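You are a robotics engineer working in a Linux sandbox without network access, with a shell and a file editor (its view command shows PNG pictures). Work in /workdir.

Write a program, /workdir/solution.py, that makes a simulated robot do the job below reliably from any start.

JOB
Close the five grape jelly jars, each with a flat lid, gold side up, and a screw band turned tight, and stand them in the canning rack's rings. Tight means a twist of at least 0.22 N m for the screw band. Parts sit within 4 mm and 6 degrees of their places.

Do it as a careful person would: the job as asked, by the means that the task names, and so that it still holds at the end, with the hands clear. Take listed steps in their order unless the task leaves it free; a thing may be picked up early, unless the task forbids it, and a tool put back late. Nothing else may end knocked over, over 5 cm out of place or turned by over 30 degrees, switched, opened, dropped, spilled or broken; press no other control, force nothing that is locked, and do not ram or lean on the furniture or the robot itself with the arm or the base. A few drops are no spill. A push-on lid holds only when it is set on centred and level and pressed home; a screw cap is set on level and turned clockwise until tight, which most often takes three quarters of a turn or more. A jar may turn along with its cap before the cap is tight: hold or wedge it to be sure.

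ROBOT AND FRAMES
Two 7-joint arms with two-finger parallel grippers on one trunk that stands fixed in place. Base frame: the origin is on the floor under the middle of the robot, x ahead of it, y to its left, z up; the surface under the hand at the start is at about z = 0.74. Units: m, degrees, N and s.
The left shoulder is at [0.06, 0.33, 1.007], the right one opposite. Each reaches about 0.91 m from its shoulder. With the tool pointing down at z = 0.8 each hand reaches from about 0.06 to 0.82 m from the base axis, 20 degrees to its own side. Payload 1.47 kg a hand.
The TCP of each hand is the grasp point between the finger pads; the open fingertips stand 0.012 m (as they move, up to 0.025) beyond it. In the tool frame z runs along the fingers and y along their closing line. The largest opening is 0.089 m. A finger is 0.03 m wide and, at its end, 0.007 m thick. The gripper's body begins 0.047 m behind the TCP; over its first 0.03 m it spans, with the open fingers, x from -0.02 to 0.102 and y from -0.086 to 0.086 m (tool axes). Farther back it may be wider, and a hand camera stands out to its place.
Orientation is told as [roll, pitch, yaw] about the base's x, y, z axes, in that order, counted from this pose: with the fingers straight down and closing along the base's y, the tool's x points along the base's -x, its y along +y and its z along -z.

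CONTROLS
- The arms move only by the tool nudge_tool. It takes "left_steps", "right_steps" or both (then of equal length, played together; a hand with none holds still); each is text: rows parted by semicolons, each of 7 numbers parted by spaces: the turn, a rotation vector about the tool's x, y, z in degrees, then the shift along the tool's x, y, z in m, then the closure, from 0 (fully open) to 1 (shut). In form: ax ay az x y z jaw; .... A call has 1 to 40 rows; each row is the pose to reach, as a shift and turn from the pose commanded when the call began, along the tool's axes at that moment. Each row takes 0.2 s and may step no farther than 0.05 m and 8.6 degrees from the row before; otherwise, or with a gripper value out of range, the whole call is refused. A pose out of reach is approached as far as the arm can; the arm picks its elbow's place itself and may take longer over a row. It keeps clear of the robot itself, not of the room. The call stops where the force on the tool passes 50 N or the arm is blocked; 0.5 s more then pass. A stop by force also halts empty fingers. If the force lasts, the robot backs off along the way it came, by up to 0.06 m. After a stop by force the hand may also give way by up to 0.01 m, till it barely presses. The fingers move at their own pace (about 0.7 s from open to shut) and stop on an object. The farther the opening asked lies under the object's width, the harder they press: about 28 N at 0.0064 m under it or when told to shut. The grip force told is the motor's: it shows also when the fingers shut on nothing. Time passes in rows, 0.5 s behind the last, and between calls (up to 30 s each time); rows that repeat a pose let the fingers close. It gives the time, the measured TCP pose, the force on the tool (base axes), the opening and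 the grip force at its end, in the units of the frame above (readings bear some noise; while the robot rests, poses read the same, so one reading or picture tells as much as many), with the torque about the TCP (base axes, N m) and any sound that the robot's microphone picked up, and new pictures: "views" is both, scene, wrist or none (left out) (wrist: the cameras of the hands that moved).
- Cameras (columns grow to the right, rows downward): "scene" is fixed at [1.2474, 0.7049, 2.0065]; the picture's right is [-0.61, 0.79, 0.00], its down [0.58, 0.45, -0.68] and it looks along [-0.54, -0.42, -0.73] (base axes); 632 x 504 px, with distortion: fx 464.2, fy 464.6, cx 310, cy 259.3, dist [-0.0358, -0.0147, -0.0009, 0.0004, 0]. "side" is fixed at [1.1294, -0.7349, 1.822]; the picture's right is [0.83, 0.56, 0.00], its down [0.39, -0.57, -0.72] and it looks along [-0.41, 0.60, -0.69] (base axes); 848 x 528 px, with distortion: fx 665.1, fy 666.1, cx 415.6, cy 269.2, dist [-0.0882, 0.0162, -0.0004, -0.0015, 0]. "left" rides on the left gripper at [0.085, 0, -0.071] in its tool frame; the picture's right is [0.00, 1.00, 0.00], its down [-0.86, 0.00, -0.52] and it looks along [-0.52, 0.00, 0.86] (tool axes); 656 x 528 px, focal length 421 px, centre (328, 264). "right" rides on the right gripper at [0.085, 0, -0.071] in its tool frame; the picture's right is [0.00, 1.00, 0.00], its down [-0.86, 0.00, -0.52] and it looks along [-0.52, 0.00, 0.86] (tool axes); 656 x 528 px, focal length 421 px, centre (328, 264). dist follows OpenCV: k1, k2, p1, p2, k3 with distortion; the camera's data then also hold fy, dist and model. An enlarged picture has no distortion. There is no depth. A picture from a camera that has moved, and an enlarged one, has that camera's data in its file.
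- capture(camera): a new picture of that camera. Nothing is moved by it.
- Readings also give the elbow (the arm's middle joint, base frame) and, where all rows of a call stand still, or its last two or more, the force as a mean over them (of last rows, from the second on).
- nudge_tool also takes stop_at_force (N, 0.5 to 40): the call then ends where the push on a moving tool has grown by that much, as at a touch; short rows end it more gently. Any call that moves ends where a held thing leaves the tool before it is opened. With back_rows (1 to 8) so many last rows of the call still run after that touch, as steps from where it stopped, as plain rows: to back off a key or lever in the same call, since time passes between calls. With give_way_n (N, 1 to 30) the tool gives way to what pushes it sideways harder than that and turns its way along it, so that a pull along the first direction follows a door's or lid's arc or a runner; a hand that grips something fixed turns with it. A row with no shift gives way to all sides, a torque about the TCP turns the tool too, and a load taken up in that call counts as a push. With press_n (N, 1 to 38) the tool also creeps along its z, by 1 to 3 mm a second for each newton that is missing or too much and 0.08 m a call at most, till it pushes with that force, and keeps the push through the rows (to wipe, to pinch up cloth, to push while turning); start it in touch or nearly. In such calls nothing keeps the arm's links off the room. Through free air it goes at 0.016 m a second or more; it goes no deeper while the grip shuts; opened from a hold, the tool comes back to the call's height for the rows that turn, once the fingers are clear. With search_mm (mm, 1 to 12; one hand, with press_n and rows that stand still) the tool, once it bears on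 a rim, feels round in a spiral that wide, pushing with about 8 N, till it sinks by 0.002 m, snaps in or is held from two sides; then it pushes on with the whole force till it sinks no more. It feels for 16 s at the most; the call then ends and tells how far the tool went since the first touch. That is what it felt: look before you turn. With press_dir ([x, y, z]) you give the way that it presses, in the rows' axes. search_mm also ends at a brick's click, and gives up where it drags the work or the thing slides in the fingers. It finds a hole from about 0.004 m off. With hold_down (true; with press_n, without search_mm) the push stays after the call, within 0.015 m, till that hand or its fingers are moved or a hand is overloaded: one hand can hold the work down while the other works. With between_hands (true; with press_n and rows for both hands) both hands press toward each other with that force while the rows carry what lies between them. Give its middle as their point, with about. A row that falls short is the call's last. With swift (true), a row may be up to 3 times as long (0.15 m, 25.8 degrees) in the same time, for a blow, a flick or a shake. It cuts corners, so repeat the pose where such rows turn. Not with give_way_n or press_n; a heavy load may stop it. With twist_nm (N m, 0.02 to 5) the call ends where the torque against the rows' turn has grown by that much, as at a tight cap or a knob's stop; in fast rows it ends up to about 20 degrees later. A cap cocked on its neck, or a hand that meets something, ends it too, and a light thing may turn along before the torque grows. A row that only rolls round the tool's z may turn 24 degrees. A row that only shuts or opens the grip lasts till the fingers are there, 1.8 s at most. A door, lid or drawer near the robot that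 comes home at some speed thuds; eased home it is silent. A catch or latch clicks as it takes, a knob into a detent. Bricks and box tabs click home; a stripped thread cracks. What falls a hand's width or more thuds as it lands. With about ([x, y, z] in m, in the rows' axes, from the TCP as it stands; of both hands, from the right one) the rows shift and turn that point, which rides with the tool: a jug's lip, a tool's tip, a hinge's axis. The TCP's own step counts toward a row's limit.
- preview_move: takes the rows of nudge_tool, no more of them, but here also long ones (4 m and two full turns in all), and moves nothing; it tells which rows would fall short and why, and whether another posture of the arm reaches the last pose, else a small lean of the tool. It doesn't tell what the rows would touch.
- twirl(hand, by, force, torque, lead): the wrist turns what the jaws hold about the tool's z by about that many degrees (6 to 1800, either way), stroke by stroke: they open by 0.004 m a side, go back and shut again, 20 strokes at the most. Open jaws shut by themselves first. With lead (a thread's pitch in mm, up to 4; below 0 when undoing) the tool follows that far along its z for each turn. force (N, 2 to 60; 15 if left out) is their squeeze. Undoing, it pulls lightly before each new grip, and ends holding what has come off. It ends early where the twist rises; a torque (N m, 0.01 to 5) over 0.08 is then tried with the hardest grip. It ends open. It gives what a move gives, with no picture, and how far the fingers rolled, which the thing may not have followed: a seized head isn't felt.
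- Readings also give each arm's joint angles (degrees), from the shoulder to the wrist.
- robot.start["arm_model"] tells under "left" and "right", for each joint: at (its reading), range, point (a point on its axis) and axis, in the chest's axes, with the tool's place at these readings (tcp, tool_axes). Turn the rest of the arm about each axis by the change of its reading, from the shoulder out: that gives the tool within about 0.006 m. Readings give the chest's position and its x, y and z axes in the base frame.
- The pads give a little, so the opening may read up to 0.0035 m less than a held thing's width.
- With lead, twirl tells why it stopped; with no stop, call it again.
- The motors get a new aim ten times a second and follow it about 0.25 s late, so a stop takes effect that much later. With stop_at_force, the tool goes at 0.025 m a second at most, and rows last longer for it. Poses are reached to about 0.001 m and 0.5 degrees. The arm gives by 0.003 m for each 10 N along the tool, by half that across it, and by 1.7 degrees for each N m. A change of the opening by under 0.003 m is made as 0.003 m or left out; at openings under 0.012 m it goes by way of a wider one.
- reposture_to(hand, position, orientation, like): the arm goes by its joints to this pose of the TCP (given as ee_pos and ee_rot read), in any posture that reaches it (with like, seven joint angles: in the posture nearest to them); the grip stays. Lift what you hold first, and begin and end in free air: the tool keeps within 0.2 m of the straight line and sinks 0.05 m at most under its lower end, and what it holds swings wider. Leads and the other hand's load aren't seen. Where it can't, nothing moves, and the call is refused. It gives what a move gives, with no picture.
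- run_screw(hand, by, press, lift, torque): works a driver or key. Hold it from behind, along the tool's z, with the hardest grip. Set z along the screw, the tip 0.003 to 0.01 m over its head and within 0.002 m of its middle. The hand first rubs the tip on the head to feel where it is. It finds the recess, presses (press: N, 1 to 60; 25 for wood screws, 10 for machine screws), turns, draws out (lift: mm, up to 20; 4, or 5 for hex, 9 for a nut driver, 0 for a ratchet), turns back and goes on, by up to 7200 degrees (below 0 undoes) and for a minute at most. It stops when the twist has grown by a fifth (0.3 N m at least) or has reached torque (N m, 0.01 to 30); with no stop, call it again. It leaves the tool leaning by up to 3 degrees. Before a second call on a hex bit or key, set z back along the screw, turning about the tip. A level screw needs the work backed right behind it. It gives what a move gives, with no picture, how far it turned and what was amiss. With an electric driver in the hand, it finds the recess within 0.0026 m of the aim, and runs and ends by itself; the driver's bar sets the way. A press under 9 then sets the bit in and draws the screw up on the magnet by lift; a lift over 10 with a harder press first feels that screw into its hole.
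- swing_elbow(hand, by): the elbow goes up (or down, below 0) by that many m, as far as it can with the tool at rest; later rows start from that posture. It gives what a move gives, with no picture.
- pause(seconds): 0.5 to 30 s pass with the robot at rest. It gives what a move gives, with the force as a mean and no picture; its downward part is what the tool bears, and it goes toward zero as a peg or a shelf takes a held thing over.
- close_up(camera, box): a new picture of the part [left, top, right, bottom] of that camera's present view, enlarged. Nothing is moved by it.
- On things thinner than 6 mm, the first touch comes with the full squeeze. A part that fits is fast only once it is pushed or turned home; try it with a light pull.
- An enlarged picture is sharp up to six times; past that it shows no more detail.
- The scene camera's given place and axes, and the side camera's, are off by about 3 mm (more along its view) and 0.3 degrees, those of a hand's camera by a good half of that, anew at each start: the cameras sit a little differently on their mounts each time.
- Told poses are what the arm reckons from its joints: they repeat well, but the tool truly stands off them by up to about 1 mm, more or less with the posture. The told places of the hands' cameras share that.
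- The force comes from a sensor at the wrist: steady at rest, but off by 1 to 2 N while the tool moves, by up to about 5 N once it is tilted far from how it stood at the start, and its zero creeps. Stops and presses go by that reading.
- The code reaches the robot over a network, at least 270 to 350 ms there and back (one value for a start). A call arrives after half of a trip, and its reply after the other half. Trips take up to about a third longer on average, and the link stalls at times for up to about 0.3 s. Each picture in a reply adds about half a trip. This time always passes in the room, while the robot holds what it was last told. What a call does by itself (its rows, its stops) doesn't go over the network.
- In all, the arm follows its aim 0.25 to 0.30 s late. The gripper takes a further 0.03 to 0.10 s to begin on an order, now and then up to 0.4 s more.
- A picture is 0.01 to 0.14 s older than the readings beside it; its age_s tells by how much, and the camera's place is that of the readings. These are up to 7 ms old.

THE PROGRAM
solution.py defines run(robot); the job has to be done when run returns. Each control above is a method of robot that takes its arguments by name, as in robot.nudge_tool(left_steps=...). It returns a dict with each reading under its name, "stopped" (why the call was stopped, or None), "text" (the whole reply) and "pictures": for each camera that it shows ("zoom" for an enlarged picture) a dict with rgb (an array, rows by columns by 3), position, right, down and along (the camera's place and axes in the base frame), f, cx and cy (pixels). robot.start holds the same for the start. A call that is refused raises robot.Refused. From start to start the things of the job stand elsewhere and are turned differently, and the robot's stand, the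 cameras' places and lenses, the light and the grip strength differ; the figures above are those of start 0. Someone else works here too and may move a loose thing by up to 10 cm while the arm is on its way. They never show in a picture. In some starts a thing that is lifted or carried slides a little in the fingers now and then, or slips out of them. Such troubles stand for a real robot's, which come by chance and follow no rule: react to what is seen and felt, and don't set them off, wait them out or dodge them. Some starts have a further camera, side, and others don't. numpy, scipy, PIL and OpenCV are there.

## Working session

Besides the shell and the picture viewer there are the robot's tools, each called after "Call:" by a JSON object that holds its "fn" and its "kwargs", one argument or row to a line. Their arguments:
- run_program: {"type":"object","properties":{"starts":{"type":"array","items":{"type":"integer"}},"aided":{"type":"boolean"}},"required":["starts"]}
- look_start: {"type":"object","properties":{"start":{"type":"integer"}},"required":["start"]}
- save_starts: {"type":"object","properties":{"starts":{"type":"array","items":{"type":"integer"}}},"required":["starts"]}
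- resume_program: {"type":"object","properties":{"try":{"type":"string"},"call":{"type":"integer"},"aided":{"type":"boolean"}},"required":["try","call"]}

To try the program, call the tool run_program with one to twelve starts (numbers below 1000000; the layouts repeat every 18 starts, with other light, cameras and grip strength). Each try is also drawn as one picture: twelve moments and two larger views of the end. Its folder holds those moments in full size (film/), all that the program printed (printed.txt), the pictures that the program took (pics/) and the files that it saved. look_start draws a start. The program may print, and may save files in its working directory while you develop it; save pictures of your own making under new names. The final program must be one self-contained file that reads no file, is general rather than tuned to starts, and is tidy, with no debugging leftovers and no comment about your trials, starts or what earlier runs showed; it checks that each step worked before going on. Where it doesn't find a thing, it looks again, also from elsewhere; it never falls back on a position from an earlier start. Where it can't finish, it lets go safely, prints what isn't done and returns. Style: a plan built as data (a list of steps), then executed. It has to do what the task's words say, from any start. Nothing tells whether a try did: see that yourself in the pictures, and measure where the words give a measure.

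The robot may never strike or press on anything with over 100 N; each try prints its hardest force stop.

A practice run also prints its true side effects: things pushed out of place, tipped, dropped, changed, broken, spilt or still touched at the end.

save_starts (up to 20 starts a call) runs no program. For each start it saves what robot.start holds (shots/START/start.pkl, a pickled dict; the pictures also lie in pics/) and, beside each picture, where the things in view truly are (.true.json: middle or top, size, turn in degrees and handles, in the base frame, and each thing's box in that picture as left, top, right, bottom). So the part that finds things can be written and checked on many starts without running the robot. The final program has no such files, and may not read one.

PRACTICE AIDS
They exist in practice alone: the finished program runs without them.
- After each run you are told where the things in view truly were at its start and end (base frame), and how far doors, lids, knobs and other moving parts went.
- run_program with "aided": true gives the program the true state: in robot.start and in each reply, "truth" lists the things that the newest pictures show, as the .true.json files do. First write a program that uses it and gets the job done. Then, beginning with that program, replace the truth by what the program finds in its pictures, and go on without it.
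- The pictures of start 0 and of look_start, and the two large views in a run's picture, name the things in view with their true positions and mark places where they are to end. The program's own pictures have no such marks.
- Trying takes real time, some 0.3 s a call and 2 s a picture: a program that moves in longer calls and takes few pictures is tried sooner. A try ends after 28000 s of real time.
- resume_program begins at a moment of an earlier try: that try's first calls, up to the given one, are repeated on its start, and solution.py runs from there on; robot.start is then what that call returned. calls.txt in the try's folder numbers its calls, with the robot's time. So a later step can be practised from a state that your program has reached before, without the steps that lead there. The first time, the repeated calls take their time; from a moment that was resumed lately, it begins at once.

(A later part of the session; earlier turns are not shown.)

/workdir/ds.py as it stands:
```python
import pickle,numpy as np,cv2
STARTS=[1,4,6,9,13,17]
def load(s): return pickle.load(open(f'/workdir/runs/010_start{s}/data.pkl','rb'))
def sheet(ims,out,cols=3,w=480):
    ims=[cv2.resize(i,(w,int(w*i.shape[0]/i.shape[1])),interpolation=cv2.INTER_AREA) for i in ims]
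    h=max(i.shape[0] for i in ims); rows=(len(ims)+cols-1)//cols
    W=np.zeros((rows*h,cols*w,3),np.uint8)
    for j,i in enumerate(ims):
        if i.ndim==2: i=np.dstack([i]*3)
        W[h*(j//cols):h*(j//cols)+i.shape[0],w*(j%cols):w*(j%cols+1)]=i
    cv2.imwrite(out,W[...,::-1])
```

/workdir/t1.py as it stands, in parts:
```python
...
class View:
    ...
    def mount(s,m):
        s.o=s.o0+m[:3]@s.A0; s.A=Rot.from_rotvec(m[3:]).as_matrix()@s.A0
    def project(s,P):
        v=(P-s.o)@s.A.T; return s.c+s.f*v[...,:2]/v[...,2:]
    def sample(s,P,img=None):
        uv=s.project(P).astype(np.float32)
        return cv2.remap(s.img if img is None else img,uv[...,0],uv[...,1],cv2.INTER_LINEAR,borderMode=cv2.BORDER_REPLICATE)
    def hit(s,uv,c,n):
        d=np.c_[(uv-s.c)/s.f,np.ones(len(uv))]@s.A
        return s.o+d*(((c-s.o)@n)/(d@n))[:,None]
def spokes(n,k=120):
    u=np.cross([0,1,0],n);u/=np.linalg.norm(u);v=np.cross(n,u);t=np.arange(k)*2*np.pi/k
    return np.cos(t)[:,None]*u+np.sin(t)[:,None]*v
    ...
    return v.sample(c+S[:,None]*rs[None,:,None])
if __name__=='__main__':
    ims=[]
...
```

View /workdir/v/b.png

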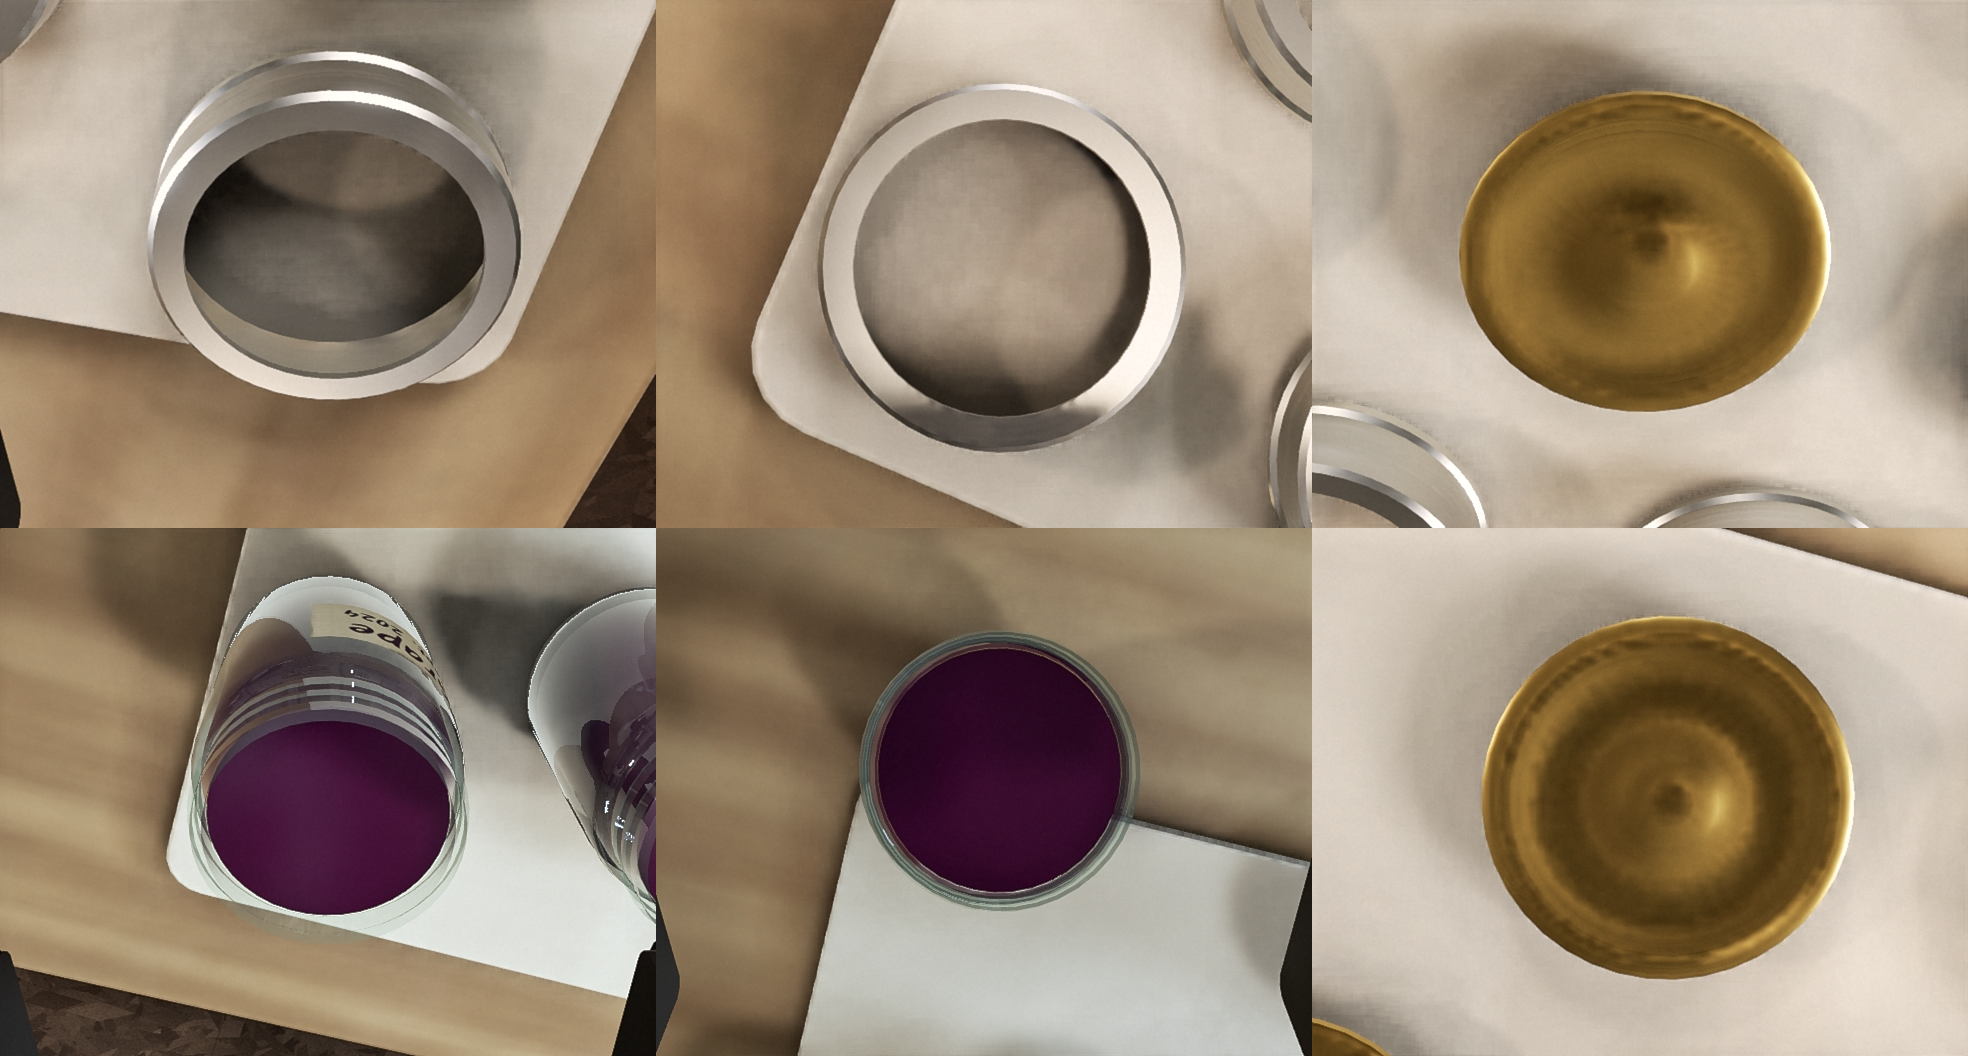

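```bash
cd /workdir && python3 - <<'E'
import json,glob,collections
c=collections.Counter()
for f in sorted(glob.glob('shots/*/pics/*scene*.true.json')):
    t=json.load(open(f)); t=t if isinstance(t,list) else t.get('things',t)
    for x in t: c[(x['name'],x.get('tilt'))]+=1
print(c)
E
cat > t2.py <<'E'
from t1 import *
import sys,time
rng=np.random.default_rng(0)
def trace(v,c,n,r,reach=0.005,quiet=0.0,k=120,st=0.0001,bend=0.003):
    S=spokes(n,k*3); off=np.arange(-reach-.003,reach+.003,st)
    P=c+S[:,None]*(r+off)[None,:,None]
    I=np.sqrt(v.sample(P)+10)
    I=I.reshape(k*3,len(off),3)
    I=ndi.uniform_filter1d(I,3,axis=0,mode='wrap')[::3]; S=S[::3]
    G=np.linalg.norm(ndi.gaussian_filter1d(I,2.0,axis=1,order=1),axis=2)
    E=G/(G+0.06)
    peak=(G==ndi.maximum_filter1d(G,7,axis=1))&(E>0.3)&(abs(off)<reach)
    Sc=ndi.gaussian_filter1d(np.where(peak,E,0),2.5,axis=1)*2.5*2.507
    if quiet:
        inner=np.roll(ndi.uniform_filter1d(E,20,axis=1),17,axis=1)
        Sc=Sc*np.clip(1-quiet*inner,0.05,1)
    t=np.arange(k)*2*np.pi/k; B=np.c_[np.ones(k),np.cos(t),np.sin(t),np.cos(2*t),np.sin(2*t)]
    N=3000
    rows=(rng.integers(0,k,(N,1))+np.arange(5)*k//5+rng.integers(-6,7,(N,5)))%k
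    W=np.cumsum(np.where(peak,Sc,0)**2+1e-9,axis=1); W/=W[:,-1:]
    cols=(W[rows]<rng.random((N,5,1))).sum(-1).clip(0,len(off)-1)
    co=np.linalg.solve(B[rows],off[cols][...,None])[...,0]
    ok=(abs(co[:,0])<bend)&(np.hypot(co[:,3],co[:,4])<bend)
    co=np.r_[co[ok],np.zeros((1,5))]
    idx=np.rint((co@B.T-off[0])/st).astype(int).clip(0,len(off)-1)
    best=co[Sc[np.arange(k),idx].mean(1).argmax()]
    for tol in(0.0008,0.0005,0.0004):
        near=np.where(peak&(abs(off-(B@best)[:,None])<tol),G,0); j=near.argmax(1); good=near.max(1)>0
        if good.sum()<10: break
        best=np.linalg.lstsq(B[good],off[j[good]],rcond=None)[0]
    return v.project(c+S[good]*(r+off[j[good]])[:,None]),good.mean()
def nrm(a): n=np.r_[a,1.]; return n/np.linalg.norm(n)
def resid(v,uv,c,n,r): return np.linalg.norm(v.hit(uv,c,n)-c,axis=1)-r
def draw(v,uv,txt=''):
    im=v.pic['rgb'].copy()
    for p in uv: cv2.circle(im,tuple(np.rint(p*16).astype(int)),24,(255,0,0),-1,cv2.LINE_AA,4)
    cv2.putText(im,txt,(5,30),0,1,(0,0,255),2)
    return im
def calib(P,r=None,verbose=True):
    c=np.array(P[0]['thing']['centre'])+[0,0,0.009]; n=Z; m=np.zeros(6); V=[View(p['pic']) for p in P]; rr=r or 0.026
    for it in range(2):
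        T=[trace(v,c,n,rr,0.005 if it==0 else 0.0015) for v in V]
        def f(x):
            out=[]
            for v,(uv,_) in zip(V,T):
                v.mount(x[:6]); out.append(resid(v,uv,x[6:9],nrm(x[9:11]),r or x[11]).clip(-1,1)/0.0002/np.sqrt(len(uv)/4))
            return np.r_[np.concatenate(out),x[:3]/0.003,x[3:6]/0.004]
        x=least_squares(f,np.r_[m,c,n[:2]/n[2],rr],x_scale=1e-3).x
        f(x); m,c,n,rr=x[:6],x[6:9],nrm(x[9:11]),r or x[11]
    if verbose: print('mount mm',(m[:3]*1e3).round(1),'deg',np.degrees(m[3:]).round(2),'err',((c-P[0]['thing']['centre'])*1e3).round(1),'tilt',np.degrees(np.arccos(n[2])).round(1),P[0]['thing']['tilt'],'r',round(rr*1e3,2),'rms',[round(1e3*resid(v,uv,c,n,rr).std(),2) for v,(uv,_) in zip(V,T)],'sup',[round(t[1],2) for t in T])
    return m,V,T
if __name__=='__main__':
    np.set_printoptions(legacy='1.25')
    M={}
    for s in STARTS:
        d=load(s)
        for h in('right','left'):
            t=time.time(); M[s,h],V,T=calib([p for p in d['pics'] if p['tag']=='cal' and p['hand']==h])
    pickle.dump(M,open('mounts.pkl','wb')); print(time.time()-t)
E
python3 t2.py
```

```text
Counter({('flat lid', 0): 90, ('grape jelly jar', 0): 85, ('screw band', 0): 85, ('canning rack', 0): 18, ('grape jelly jar', 13): 3, ('screw band', 11): 2, ('screw band', 8): 1, ('grape jelly jar', 12): 1, ('screw band', 9): 1, ('screw band', 10): 1, ('grape jelly jar', 15): 1})
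mount mm [-0.4  0.   2.4] deg [-0.05 -0.04  0.02] err [ 0.6 -0.6  7.4] tilt 0.3 0 r 25.25 rms [0.12, 0.15, 0.1, 0.11, 0.21, 0.16] sup [0.99, 0.98, 0.99, 1.0, 1.0, 1.0]
mount mm [ 0.6 -1.2  0.1] deg [-0.02  0.14  0.06] err [-0.9 -0.1  7. ] tilt 1.3 0 r 25.14 rms [0.29, 0.38, 0.21, 0.19, 0.13, 0.2] sup [0.99, 0.98, 1.0, 1.0, 1.0, 1.0]
mount mm [-1.9  0.4  1.7] deg [-0.25 -0.13 -0.12] err [0.4 0.4 7.5] tilt 0.1 0 r 25.23 rms [0.07, 0.13, 0.13, 0.14, 0.17, 0.19] sup [0.99, 1.0, 0.99, 1.0, 1.0, 1.0]
mount mm [ 0.9 -0.1  0.8] deg [ 0.06 -0.02 -0.05] err [0.  0.1 4.4] tilt 0.8 0 r 25.37 rms [0.31, 0.2, 0.18, 0.19, 0.22, 0.2] sup [0.98, 1.0, 0.98, 1.0, 1.0, 1.0]
mount mm [ 1.8 -0.7  1.6] deg [-0.18 -0.05 -0.06] err [0.7 0.5 7.6] tilt 0.2 0 r 25.26 rms [0.15, 0.17, 0.08, 0.17, 0.2, 0.16] sup [0.99, 1.0, 1.0, 1.0, 1.0, 1.0]
mount mm [ 0.3  0.6 -2.7] deg [-0.22  0.01 -0.06] err [-0.4 -0.2  7. ] tilt 0.1 0 r 25.16 rms [0.15, 0.15, 0.1, 0.18, 0.35, 0.13] sup [0.99, 0.99, 0.99, 1.0, 1.0, 1.0]
mount mm [0.3 5.6 6. ] deg [-1.26  0.06  0.04] err [-0.2  1.2  8.8] tilt 3.9 11 r 24.67 rms [0.81, 0.61, 0.42, 0.44, 0.19, 0.31] sup [0.59, 0.91, 0.97, 0.82, 1.0, 1.0]
mount mm [-0.4  6.8 16.5] deg [-2.06 -0.03  0.04] err [0.2 0.1 7.5] tilt 3.8 11 r 23.58 rms [0.78, 0.93, 0.63, 0.66, 0.23, 0.46] sup [0.5, 0.56, 0.67, 0.91, 1.0, 1.0]
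mount mm [-0.   4.5 11.2] deg [-1.64  0.08  0.08] err [ 0.4 -0.5  5.9] tilt 0.5 8 r 24.52 rms [0.47, 0.63, 0.58, 0.5, 0.12, 0.27] sup [0.62, 0.72, 0.99, 0.84, 1.0, 1.0]
mount mm [ 1.   0.5 -1.3] deg [ 0.04 -0.02 -0.  ] err [-0.2  1.2  7.7] tilt 7.9 8 r 25.17 rms [0.09, 0.05, 0.11, 0.09, 0.12, 0.13] sup [1.0, 1.0, 1.0, 1.0, 1.0, 1.0]
mount mm [-0.2  1.6  3.3] deg [-0.02 -0.08  0.  ] err [-0.5  2.4  6.5] tilt 9.0 9 r 25.3 rms [0.14, 0.15, 0.11, 0.1, 0.23, 0.15] sup [1.0, 0.98, 0.99, 1.0, 1.0, 1.0]
mount mm [ 0.3  7.6 15.4] deg [-2.52  0.62  0.36] err [0.3 0.6 6.2] tilt 0.8 9 r 23.57 rms [0.63, 0.56, 0.49, 0.83, 0.49, 0.39] sup [0.55, 0.69, 0.72, 1.0, 1.0, 1.0]
0.19286012649536133
```

```bash
cd /workdir && cat > src/a_head.py <<'E'
"""Close five jelly jars with flat lids and screw bands, and stand them in the canning rack.

The left hand brings one jar at a time to a free place near the table's front edge. The right
hand lays a lid and a band on it and then holds it from the side while the left hand screws the
band tight. The left hand then stands the jar in a ring of the rack. All things are found and
measured with the two hand cameras.
"""
from collections import namedtuple
from dataclasses import dataclass, field

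import cv2
import numpy as np
from scipy import ndimage
from scipy.optimize import least_squares
from scipy.signal import fftconvolve
from scipy.spatial.transform import Rotation

UP = np.array([0.0, 0.0, 1.0])
TABLE_Z = 0.74
MAT_Z = 0.748
E
cat > t3.py <<'E'
from t1 import *
import sys,time
np.set_printoptions(legacy='1.25',suppress=True)
def trace(v,c,n,r,reach=0.009,quiet=0.0,k=120,st=0.0001,grow=0.003,bend=0.005):
    rng=np.random.default_rng(0)
    S=spokes(n,k*3); rho=np.arange(r-reach-.003,r+reach+.003,st)
    I=np.sqrt(v.sample(c+S[:,None]*rho[None,:,None])+10)
    I=ndi.uniform_filter1d(I,3,axis=0,mode='wrap')[::3]; S=S[::3]
    G=np.linalg.norm(ndi.gaussian_filter1d(I,2.0,axis=1,order=1),axis=2)
    E=G/(G+0.06)
    peak=(G==ndi.maximum_filter1d(G,7,axis=1))&(E>0.3)&(abs(rho-r)<reach)
    Sc=np.where(peak,E,0)
    if quiet:
        inner=np.roll(ndi.uniform_filter1d(E,20,axis=1),17,axis=1)
        Sc=Sc*np.clip(1-quiet*inner,0.05,1)
    W=np.cumsum(Sc**3+1e-12,axis=1); W/=W[:,-1:]
    Sc=ndi.gaussian_filter1d(Sc,3,axis=1)*3*2.507
    t=np.arange(k)*2*np.pi/k; cs,sn=np.cos(t),np.sin(t)
    Q=np.c_[cs*cs,cs*sn,sn*sn]; L=np.c_[cs,sn]
    def terms(i,j): q=(rho[j]/r)[...,None]; return np.concatenate([Q[i]*q*q,L[i]*q],-1)
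    def radii(co):
        D=co[...,3:]@L.T; return 2*r/np.maximum(D+np.sqrt(np.maximum(D*D+4*co[...,:3]@Q.T,0)),0.1)
    N=4000
    rows=(rng.integers(0,k,(N,1))+np.arange(5)*k//5+rng.integers(-8,9,(N,5)))%k
    cols=(np.searchsorted((W+np.arange(k)[:,None]).ravel(),rows+rng.random((N,5)))-rows*len(rho)).clip(0,len(rho)-1)
    R=radii(np.linalg.solve(terms(rows,cols)+1e-9*np.eye(5),np.ones((N,5,1)))[...,0])
    ok=(abs(R.mean(1)-r)<grow)&(abs(R@np.exp(2j*t))*2/k<bend)
    R=np.r_[R[ok],np.full((1,k),r)]
    idx=np.rint((R-rho[0])/st).astype(int).clip(0,len(rho)-1)
    best=R[Sc[np.arange(k),idx].mean(1).argmax()]
    for tol in(0.0007,0.0005,0.0004):
        near=np.where(peak&(abs(rho-best[:,None])<tol),G,0); j=near.argmax(1); good=np.flatnonzero(near.max(1)>0)
        if len(good)<10: break
        best=radii(np.linalg.lstsq(terms(good,j[good]),np.ones(len(good)),rcond=None)[0])
    return v.project(c+S[good]*rho[j[good]][:,None]),len(good)/k
from t2 import nrm,resid,draw
def calib(P,r=None,verbose=True):
    c=np.array(P[0]['thing']['centre'])+[0,0,0.009]; n=Z; m=np.zeros(6); V=[View(p['pic']) for p in P]; rr=r or 0.0253
    for it in range(1):
        T=[trace(v,c,n,rr,0.009 if it==0 else 0.0015) for v in V]
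        def f(x):
            out=[]
            for v,(uv,_) in zip(V,T):
                v.mount(x[:6]); out.append(resid(v,uv,x[6:9],nrm(x[9:11]),r or x[11]).clip(-1,1)/0.0002/np.sqrt(len(uv)/4))
            return np.r_[np.concatenate(out),x[:3]/0.003,x[3:6]/0.004]
        x=least_squares(f,np.r_[m,c,n[:2]/n[2],rr],x_scale=1e-3).x
        f(x); m,c,n,rr=x[:6],x[6:9],nrm(x[9:11]),r or x[11]
    if verbose: print('mount mm',(m[:3]*1e3).round(1),'deg',np.degrees(m[3:]).round(2),'err',((c-P[0]['thing']['centre'])*1e3).round(1),'tilt',np.degrees(np.arccos(n[2])).round(1),P[0]['thing']['tilt'],'r',round(rr*1e3,2),'rms',[round(1e3*resid(v,uv,c,n,rr).std(),2) for v,(uv,_) in zip(V,T)],'sup',[round(t[1],2) for t in T])
    return m,V,T
def fit1(v,uv,c,r):
    x=least_squares(lambda x:np.r_[resid(v,uv,x[:3],nrm(x[3:]),r)/0.0002/np.sqrt(len(uv)/6),x[3:]/0.2],np.r_[c,0,0],x_scale=[1e-3]*3+[.02]*2).x
    return x[:3],nrm(x[3:]),resid(v,uv,x[:3],nrm(x[3:]),r).std()
if __name__=='__main__':
    M={}
    for s in STARTS:
        d=load(s)
        for h in('right','left'):
            t=time.time(); M[s,h],V,T=calib([p for p in d['pics'] if p['tag']=='cal' and p['hand']==h])
    pickle.dump(M,open('mounts.pkl','wb')); print(time.time()-t)
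    for tag,r,dz,q in(('jar',0.027,0.038,1.5),('band',0.0253,0.008,0),('lid',0.030,0,0)):
        ims=[]
        for s in STARTS:
            for p in load(s)['pics']:
                if p['tag']==tag:
                    v=View(p['pic'],M[s,p['hand']]); c0=np.array(p['thing']['centre'])
                    uv,sup=trace(v,c0+[0,0,dz],Z,r,0.012 if tag=='jar' else 0.009,q); c,n,e=fit1(v,uv,c0+[0,0,dz],r)
                    print(tag,s,((c-n*dz-c0)*1e3).round(1),'tilt',np.degrees(np.arccos(n[2])).round(1),p['thing']['tilt'],'rms',round(e*1e3,2),round(sup,2),'view',np.degrees(np.arccos((v.o-c)[2]/np.linalg.norm(v.o-c))).round())
                    ims.append(draw(v,uv,str(s)))
        sheet(ims,f'v/{tag}.png',6,330)
E
python3 t3.py
```

```text
mount mm [-0.4 -0.2  1.2] deg [ 0.02 -0.05 -0.01] err [ 0.6 -0.7  7.1] tilt 1.0 0 r 25.44 rms [0.29, 0.42, 0.19, 0.18, 0.25, 0.22] sup [1.0, 0.96, 1.0, 1.0, 1.0, 1.0]
mount mm [ 0.6 -0.9  1.4] deg [-0.12  0.14  0.09] err [-0.9 -0.1  7.2] tilt 0.6 0 r 24.94 rms [0.11, 0.15, 0.11, 0.16, 0.1, 0.14] sup [1.0, 0.98, 1.0, 1.0, 1.0, 1.0]
mount mm [-1.9  0.4  1.7] deg [-0.25 -0.13 -0.12] err [0.4 0.4 7.5] tilt 0.1 0 r 25.22 rms [0.07, 0.12, 0.12, 0.14, 0.17, 0.19] sup [1.0, 1.0, 1.0, 1.0, 1.0, 1.0]
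mount mm [ 0.9 -0.1  0.8] deg [ 0.05 -0.03 -0.06] err [0.  0.1 4.5] tilt 0.8 0 r 25.38 rms [0.32, 0.19, 0.18, 0.19, 0.22, 0.21] sup [0.99, 0.99, 0.99, 1.0, 1.0, 1.0]
mount mm [ 1.9 -1.1  0.3] deg [-0.04 -0.06 -0.05] err [0.7 0.4 7.3] tilt 1.0 0 r 25.4 rms [0.16, 0.2, 0.19, 0.15, 0.15, 0.17] sup [0.98, 1.0, 1.0, 1.0, 1.0, 1.0]
mount mm [ 0.3  0.6 -2.7] deg [-0.22  0.01 -0.06] err [-0.4 -0.2  6.9] tilt 0.1 0 r 25.16 rms [0.15, 0.15, 0.11, 0.18, 0.35, 0.14] sup [0.99, 0.99, 1.0, 1.0, 1.0, 1.0]
mount mm [ 0.4  1.4 -1.8] deg [0.17 0.11 0.04] err [-0.1  1.9  8.3] tilt 10.4 11 r 25.61 rms [0.32, 0.38, 0.26, 0.16, 0.11, 0.17] sup [1.0, 0.97, 0.96, 1.0, 1.0, 1.0]
mount mm [-0.2  1.2  1.2] deg [ 0.09  0.05 -0.01] err [0.4 0.8 7.5] tilt 11.0 11 r 25.25 rms [0.07, 0.1, 0.15, 0.12, 0.27, 0.2] sup [1.0, 1.0, 1.0, 1.0, 1.0, 1.0]
mount mm [-0.5  0.3  0.5] deg [-0.04  0.03  0.02] err [-0.   0.3  6.7] tilt 7.7 8 r 25.43 rms [0.26, 0.26, 0.18, 0.22, 0.44, 0.22] sup [1.0, 0.94, 1.0, 1.0, 0.87, 1.0]
mount mm [ 1.   0.6 -1.3] deg [ 0.04 -0.02 -0.  ] err [-0.2  1.2  7.7] tilt 7.9 8 r 25.17 rms [0.09, 0.05, 0.11, 0.08, 0.12, 0.13] sup [1.0, 1.0, 1.0, 1.0, 1.0, 1.0]
mount mm [-0.5  2.1  4.7] deg [-0.26 -0.21 -0.07] err [-0.4  2.5  6.2] tilt 9.4 9 r 25.05 rms [0.23, 0.1, 0.11, 0.19, 0.19, 0.34] sup [1.0, 0.99, 1.0, 1.0, 0.99, 0.8]
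mount mm [-2.1  1.5 -2.1] deg [-0.02  0.11  0.02] err [-0.   1.6  7.3] tilt 8.7 9 r 25.22 rms [0.08, 0.15, 0.12, 0.09, 0.22, 0.15] sup [1.0, 1.0, 1.0, 1.0, 1.0, 1.0]
0.14335203170776367
jar 1 [-3.2 -1.9 -4.8] tilt 5.8 0 rms 0.15 0.91 view 33.0
jar 1 [-4.9 -0.5 -6.6] tilt 5.0 0 rms 0.18 0.93 view 32.0
jar 1 [-4.8 -1.3 -6.3] tilt 5.0 0 rms 0.17 0.93 view 33.0
jar 1 [-4.2 -2.  -6.4] tilt 5.1 0 rms 0.17 0.94 view 32.0
jar 1 [-5.1 -0.7 -6.9] tilt 4.9 0 rms 0.17 0.93 view 33.0
jar 4 [-3.4 -0.9 -7. ] tilt 4.6 0 rms 0.17 0.92 view 32.0
jar 4 [-3.2  0.4 -7.1] tilt 4.6 0 rms 0.18 0.93 view 32.0
jar 4 [-3.3 -0.3 -6.9] tilt 4.6 0 rms 0.18 0.93 view 32.0
jar 4 [ 0.7 -1.6 -8.6] tilt 10.2 13 rms 0.06 1.0 view 15.0
jar 4 [-2.7  0.5 -7.4] tilt 4.4 0 rms 0.18 0.93 view 30.0
jar 6 [-4.2 -2.1 -6.4] tilt 4.3 0 rms 0.19 0.91 view 32.0
jar 6 [-3.8 -1.  -5.9] tilt 4.9 0 rms 0.17 0.93 view 32.0
jar 6 [-3.4 -1.6 -5.9] tilt 5.0 0 rms 0.17 0.93 view 32.0
jar 6 [-2.5 -2.2 -5.5] tilt 13.1 15 rms 0.12 1.0 view 28.0
jar 6 [-3.6 -0.7 -6.4] tilt 4.9 0 rms 0.16 0.92 view 32.0
jar 9 [-2.1 -1.6 -4.8] tilt 4.8 0 rms 0.17 0.92 view 31.0
jar 9 [-2.4 -0.7 -5. ] tilt 4.5 0 rms 0.19 0.91 view 32.0
jar 9 [-2.  -1.9 -4.9] tilt 4.8 0 rms 0.17 0.92 view 32.0
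jar 9 [ 0.8 -0.9 -6.2] tilt 0.5 0 rms 0.04 1.0 view 2.0
jar 9 [-1.6 -1.1 -4.6] tilt 4.6 0 rms 0.15 0.92 view 27.0
jar 13 [-3.5 -0.8 -5.7] tilt 4.9 0 rms 0.17 0.92 view 32.0
jar 13 [-3.1  0.2 -5.4] tilt 5.1 0 rms 0.18 0.93 view 32.0
jar 13 [-4.1 -1.2 -5.6] tilt 5.0 0 rms 0.16 0.92 view 32.0
jar 13 [-2.3 -0.1 -6.1] tilt 4.4 0 rms 0.14 0.91 view 26.0
jar 13 [-4.1 -0.  -4.8] tilt 0.8 0 rms 0.13 0.99 view 31.0
jar 17 [-3.7 -1.1 -5.7] tilt 4.5 0 rms 0.18 0.88 view 32.0
jar 17 [-3.2 -0.4 -5.3] tilt 4.9 0 rms 0.17 0.93 view 31.0
jar 17 [-3.3 -0.9 -5.2] tilt 5.0 0 rms 0.17 0.91 view 32.0
jar 17 [-3.  -1.7 -5.2] tilt 12.2 12 rms 0.08 0.99 view 28.0
jar 17 [-1.9  0.5 -3.7] tilt 5.7 0 rms 0.14 0.87 view 31.0
band 1 [ 1.8 -0.2  0.1] tilt 2.1 0 rms 0.14 0.97 view 33.0
band 1 [ 1.4 -0.6  0.8] tilt 0.3 0 rms 0.06 0.99 view 33.0
band 1 [10.2  4.5  5.3] tilt 5.2 0 rms 0.13 0.8 view 31.0
band 4 [-0.1  0.3 -0.7] tilt 0.4 0 rms 0.11 0.99 view 33.0
band 4 [ 0.4  0.7 -0.8] tilt 2.2 0 rms 0.14 0.96 view 33.0
band 4 [-0.7  0.7 -0.7] tilt 0.3 0 rms 0.09 1.0 view 33.0
band 6 [1.3 0.8 0.4] tilt 0.3 0 rms 0.06 0.99 view 33.0
band 6 [1.6 0.8 0.8] tilt 0.3 0 rms 0.04 0.98 view 33.0
band 6 [1.1 0.7 0.8] tilt 0.3 0 rms 0.07 0.99 view 34.0
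band 9 [ 1.   0.8 -4.6] tilt 7.8 0 rms 0.17 0.83 view 31.0
band 9 [1.5 0.8 2.6] tilt 0.7 0 rms 0.11 0.98 view 32.0
band 9 [10.6  5.1  7.6] tilt 6.2 0 rms 0.14 0.78 view 30.0
band 9 [1.6 1.1 2.4] tilt 10.5 11 rms 0.11 0.97 view 32.0
band 13 [ 2.2  0.6 -4.5] tilt 10.1 0 rms 0.19 0.84 view 32.0
band 13 [ 0.9 -0.8 -0. ] tilt 11.1 11 rms 0.06 1.0 view 33.0
band 13 [ 2.1  0.4 -4.8] tilt 9.8 0 rms 0.17 0.89 view 32.0
band 13 [ 1.5 -0.2 -4. ] tilt 6.4 8 rms 0.16 0.88 view 32.0
band 13 [-4.9 -1.7 -7.5] tilt 7.7 11 rms 0.18 0.88 view 33.0
band 17 [ 2.1  2.3 -3.9] tilt 11.5 0 rms 0.15 0.87 view 31.0
band 17 [-0.6  1.2 -2.9] tilt 10.1 10 rms 0.06 1.0 view 32.0
band 17 [-0.7  1.  -2.4] tilt 0.2 0 rms 0.11 0.99 view 32.0
band 17 [-1.3  0.8 -3. ] tilt 8.9 9 rms 0.11 0.98 view 32.0
band 17 [-0.6  1.3 -2.9] tilt 10.1 10 rms 0.05 0.98 view 33.0
lid 1 [ 0.3 -1.3  0.1] tilt 0.3 0 rms 0.09 1.0 view 33.0
lid 1 [ 0.1 -1.  -0.1] tilt 0.3 0 rms 0.11 0.97 view 33.0
lid 1 [ 0.4 -1.2 -0. ] tilt 0.3 0 rms 0.09 0.97 view 33.0
lid 4 [-1.  -0.1 -1.1] tilt 0.6 0 rms 0.14 0.99 view 32.0
lid 4 [-1.5  0.1 -1.1] tilt 0.6 0 rms 0.12 0.97 view 33.0
lid 4 [-1.  -0.1 -1.8] tilt 1.0 0 rms 0.12 0.97 view 17.0
lid 6 [ 0.6  0.6 -0.3] tilt 0.6 0 rms 0.13 0.99 view 33.0
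lid 6 [0.5 1.  0. ] tilt 0.5 0 rms 0.12 0.93 view 33.0
lid 6 [0.3 0.3 0.3] tilt 0.3 0 rms 0.1 0.98 view 30.0
lid 9 [ 0.3 -0.2  2.6] tilt 0.2 0 rms 0.09 1.0 view 26.0
lid 9 [0.5 0.1 2.5] tilt 0.2 0 rms 0.1 0.97 view 31.0
lid 9 [-0.4 -0.8  1.4] tilt 3.9 0 rms 0.19 1.0 view 10.0
lid 13 [-0.  -0.9 -0.2] tilt 0.4 0 rms 0.1 0.99 view 33.0
lid 13 [ 0.  -0.7 -0.3] tilt 0.3 0 rms 0.11 0.97 view 33.0
lid 13 [-0.3 -0.8 -0.5] tilt 1.1 0 rms 0.11 0.96 view 18.0
lid 17 [-2.3  0.8 -3.7] tilt 0.6 0 rms 0.15 1.0 view 32.0
lid 17 [-2.   1.1 -3.9] tilt 0.7 0 rms 0.16 1.0 view 32.0
lid 17 [-2.   0.8 -4. ] tilt 0.3 0 rms 0.15 1.0 view 32.0
```

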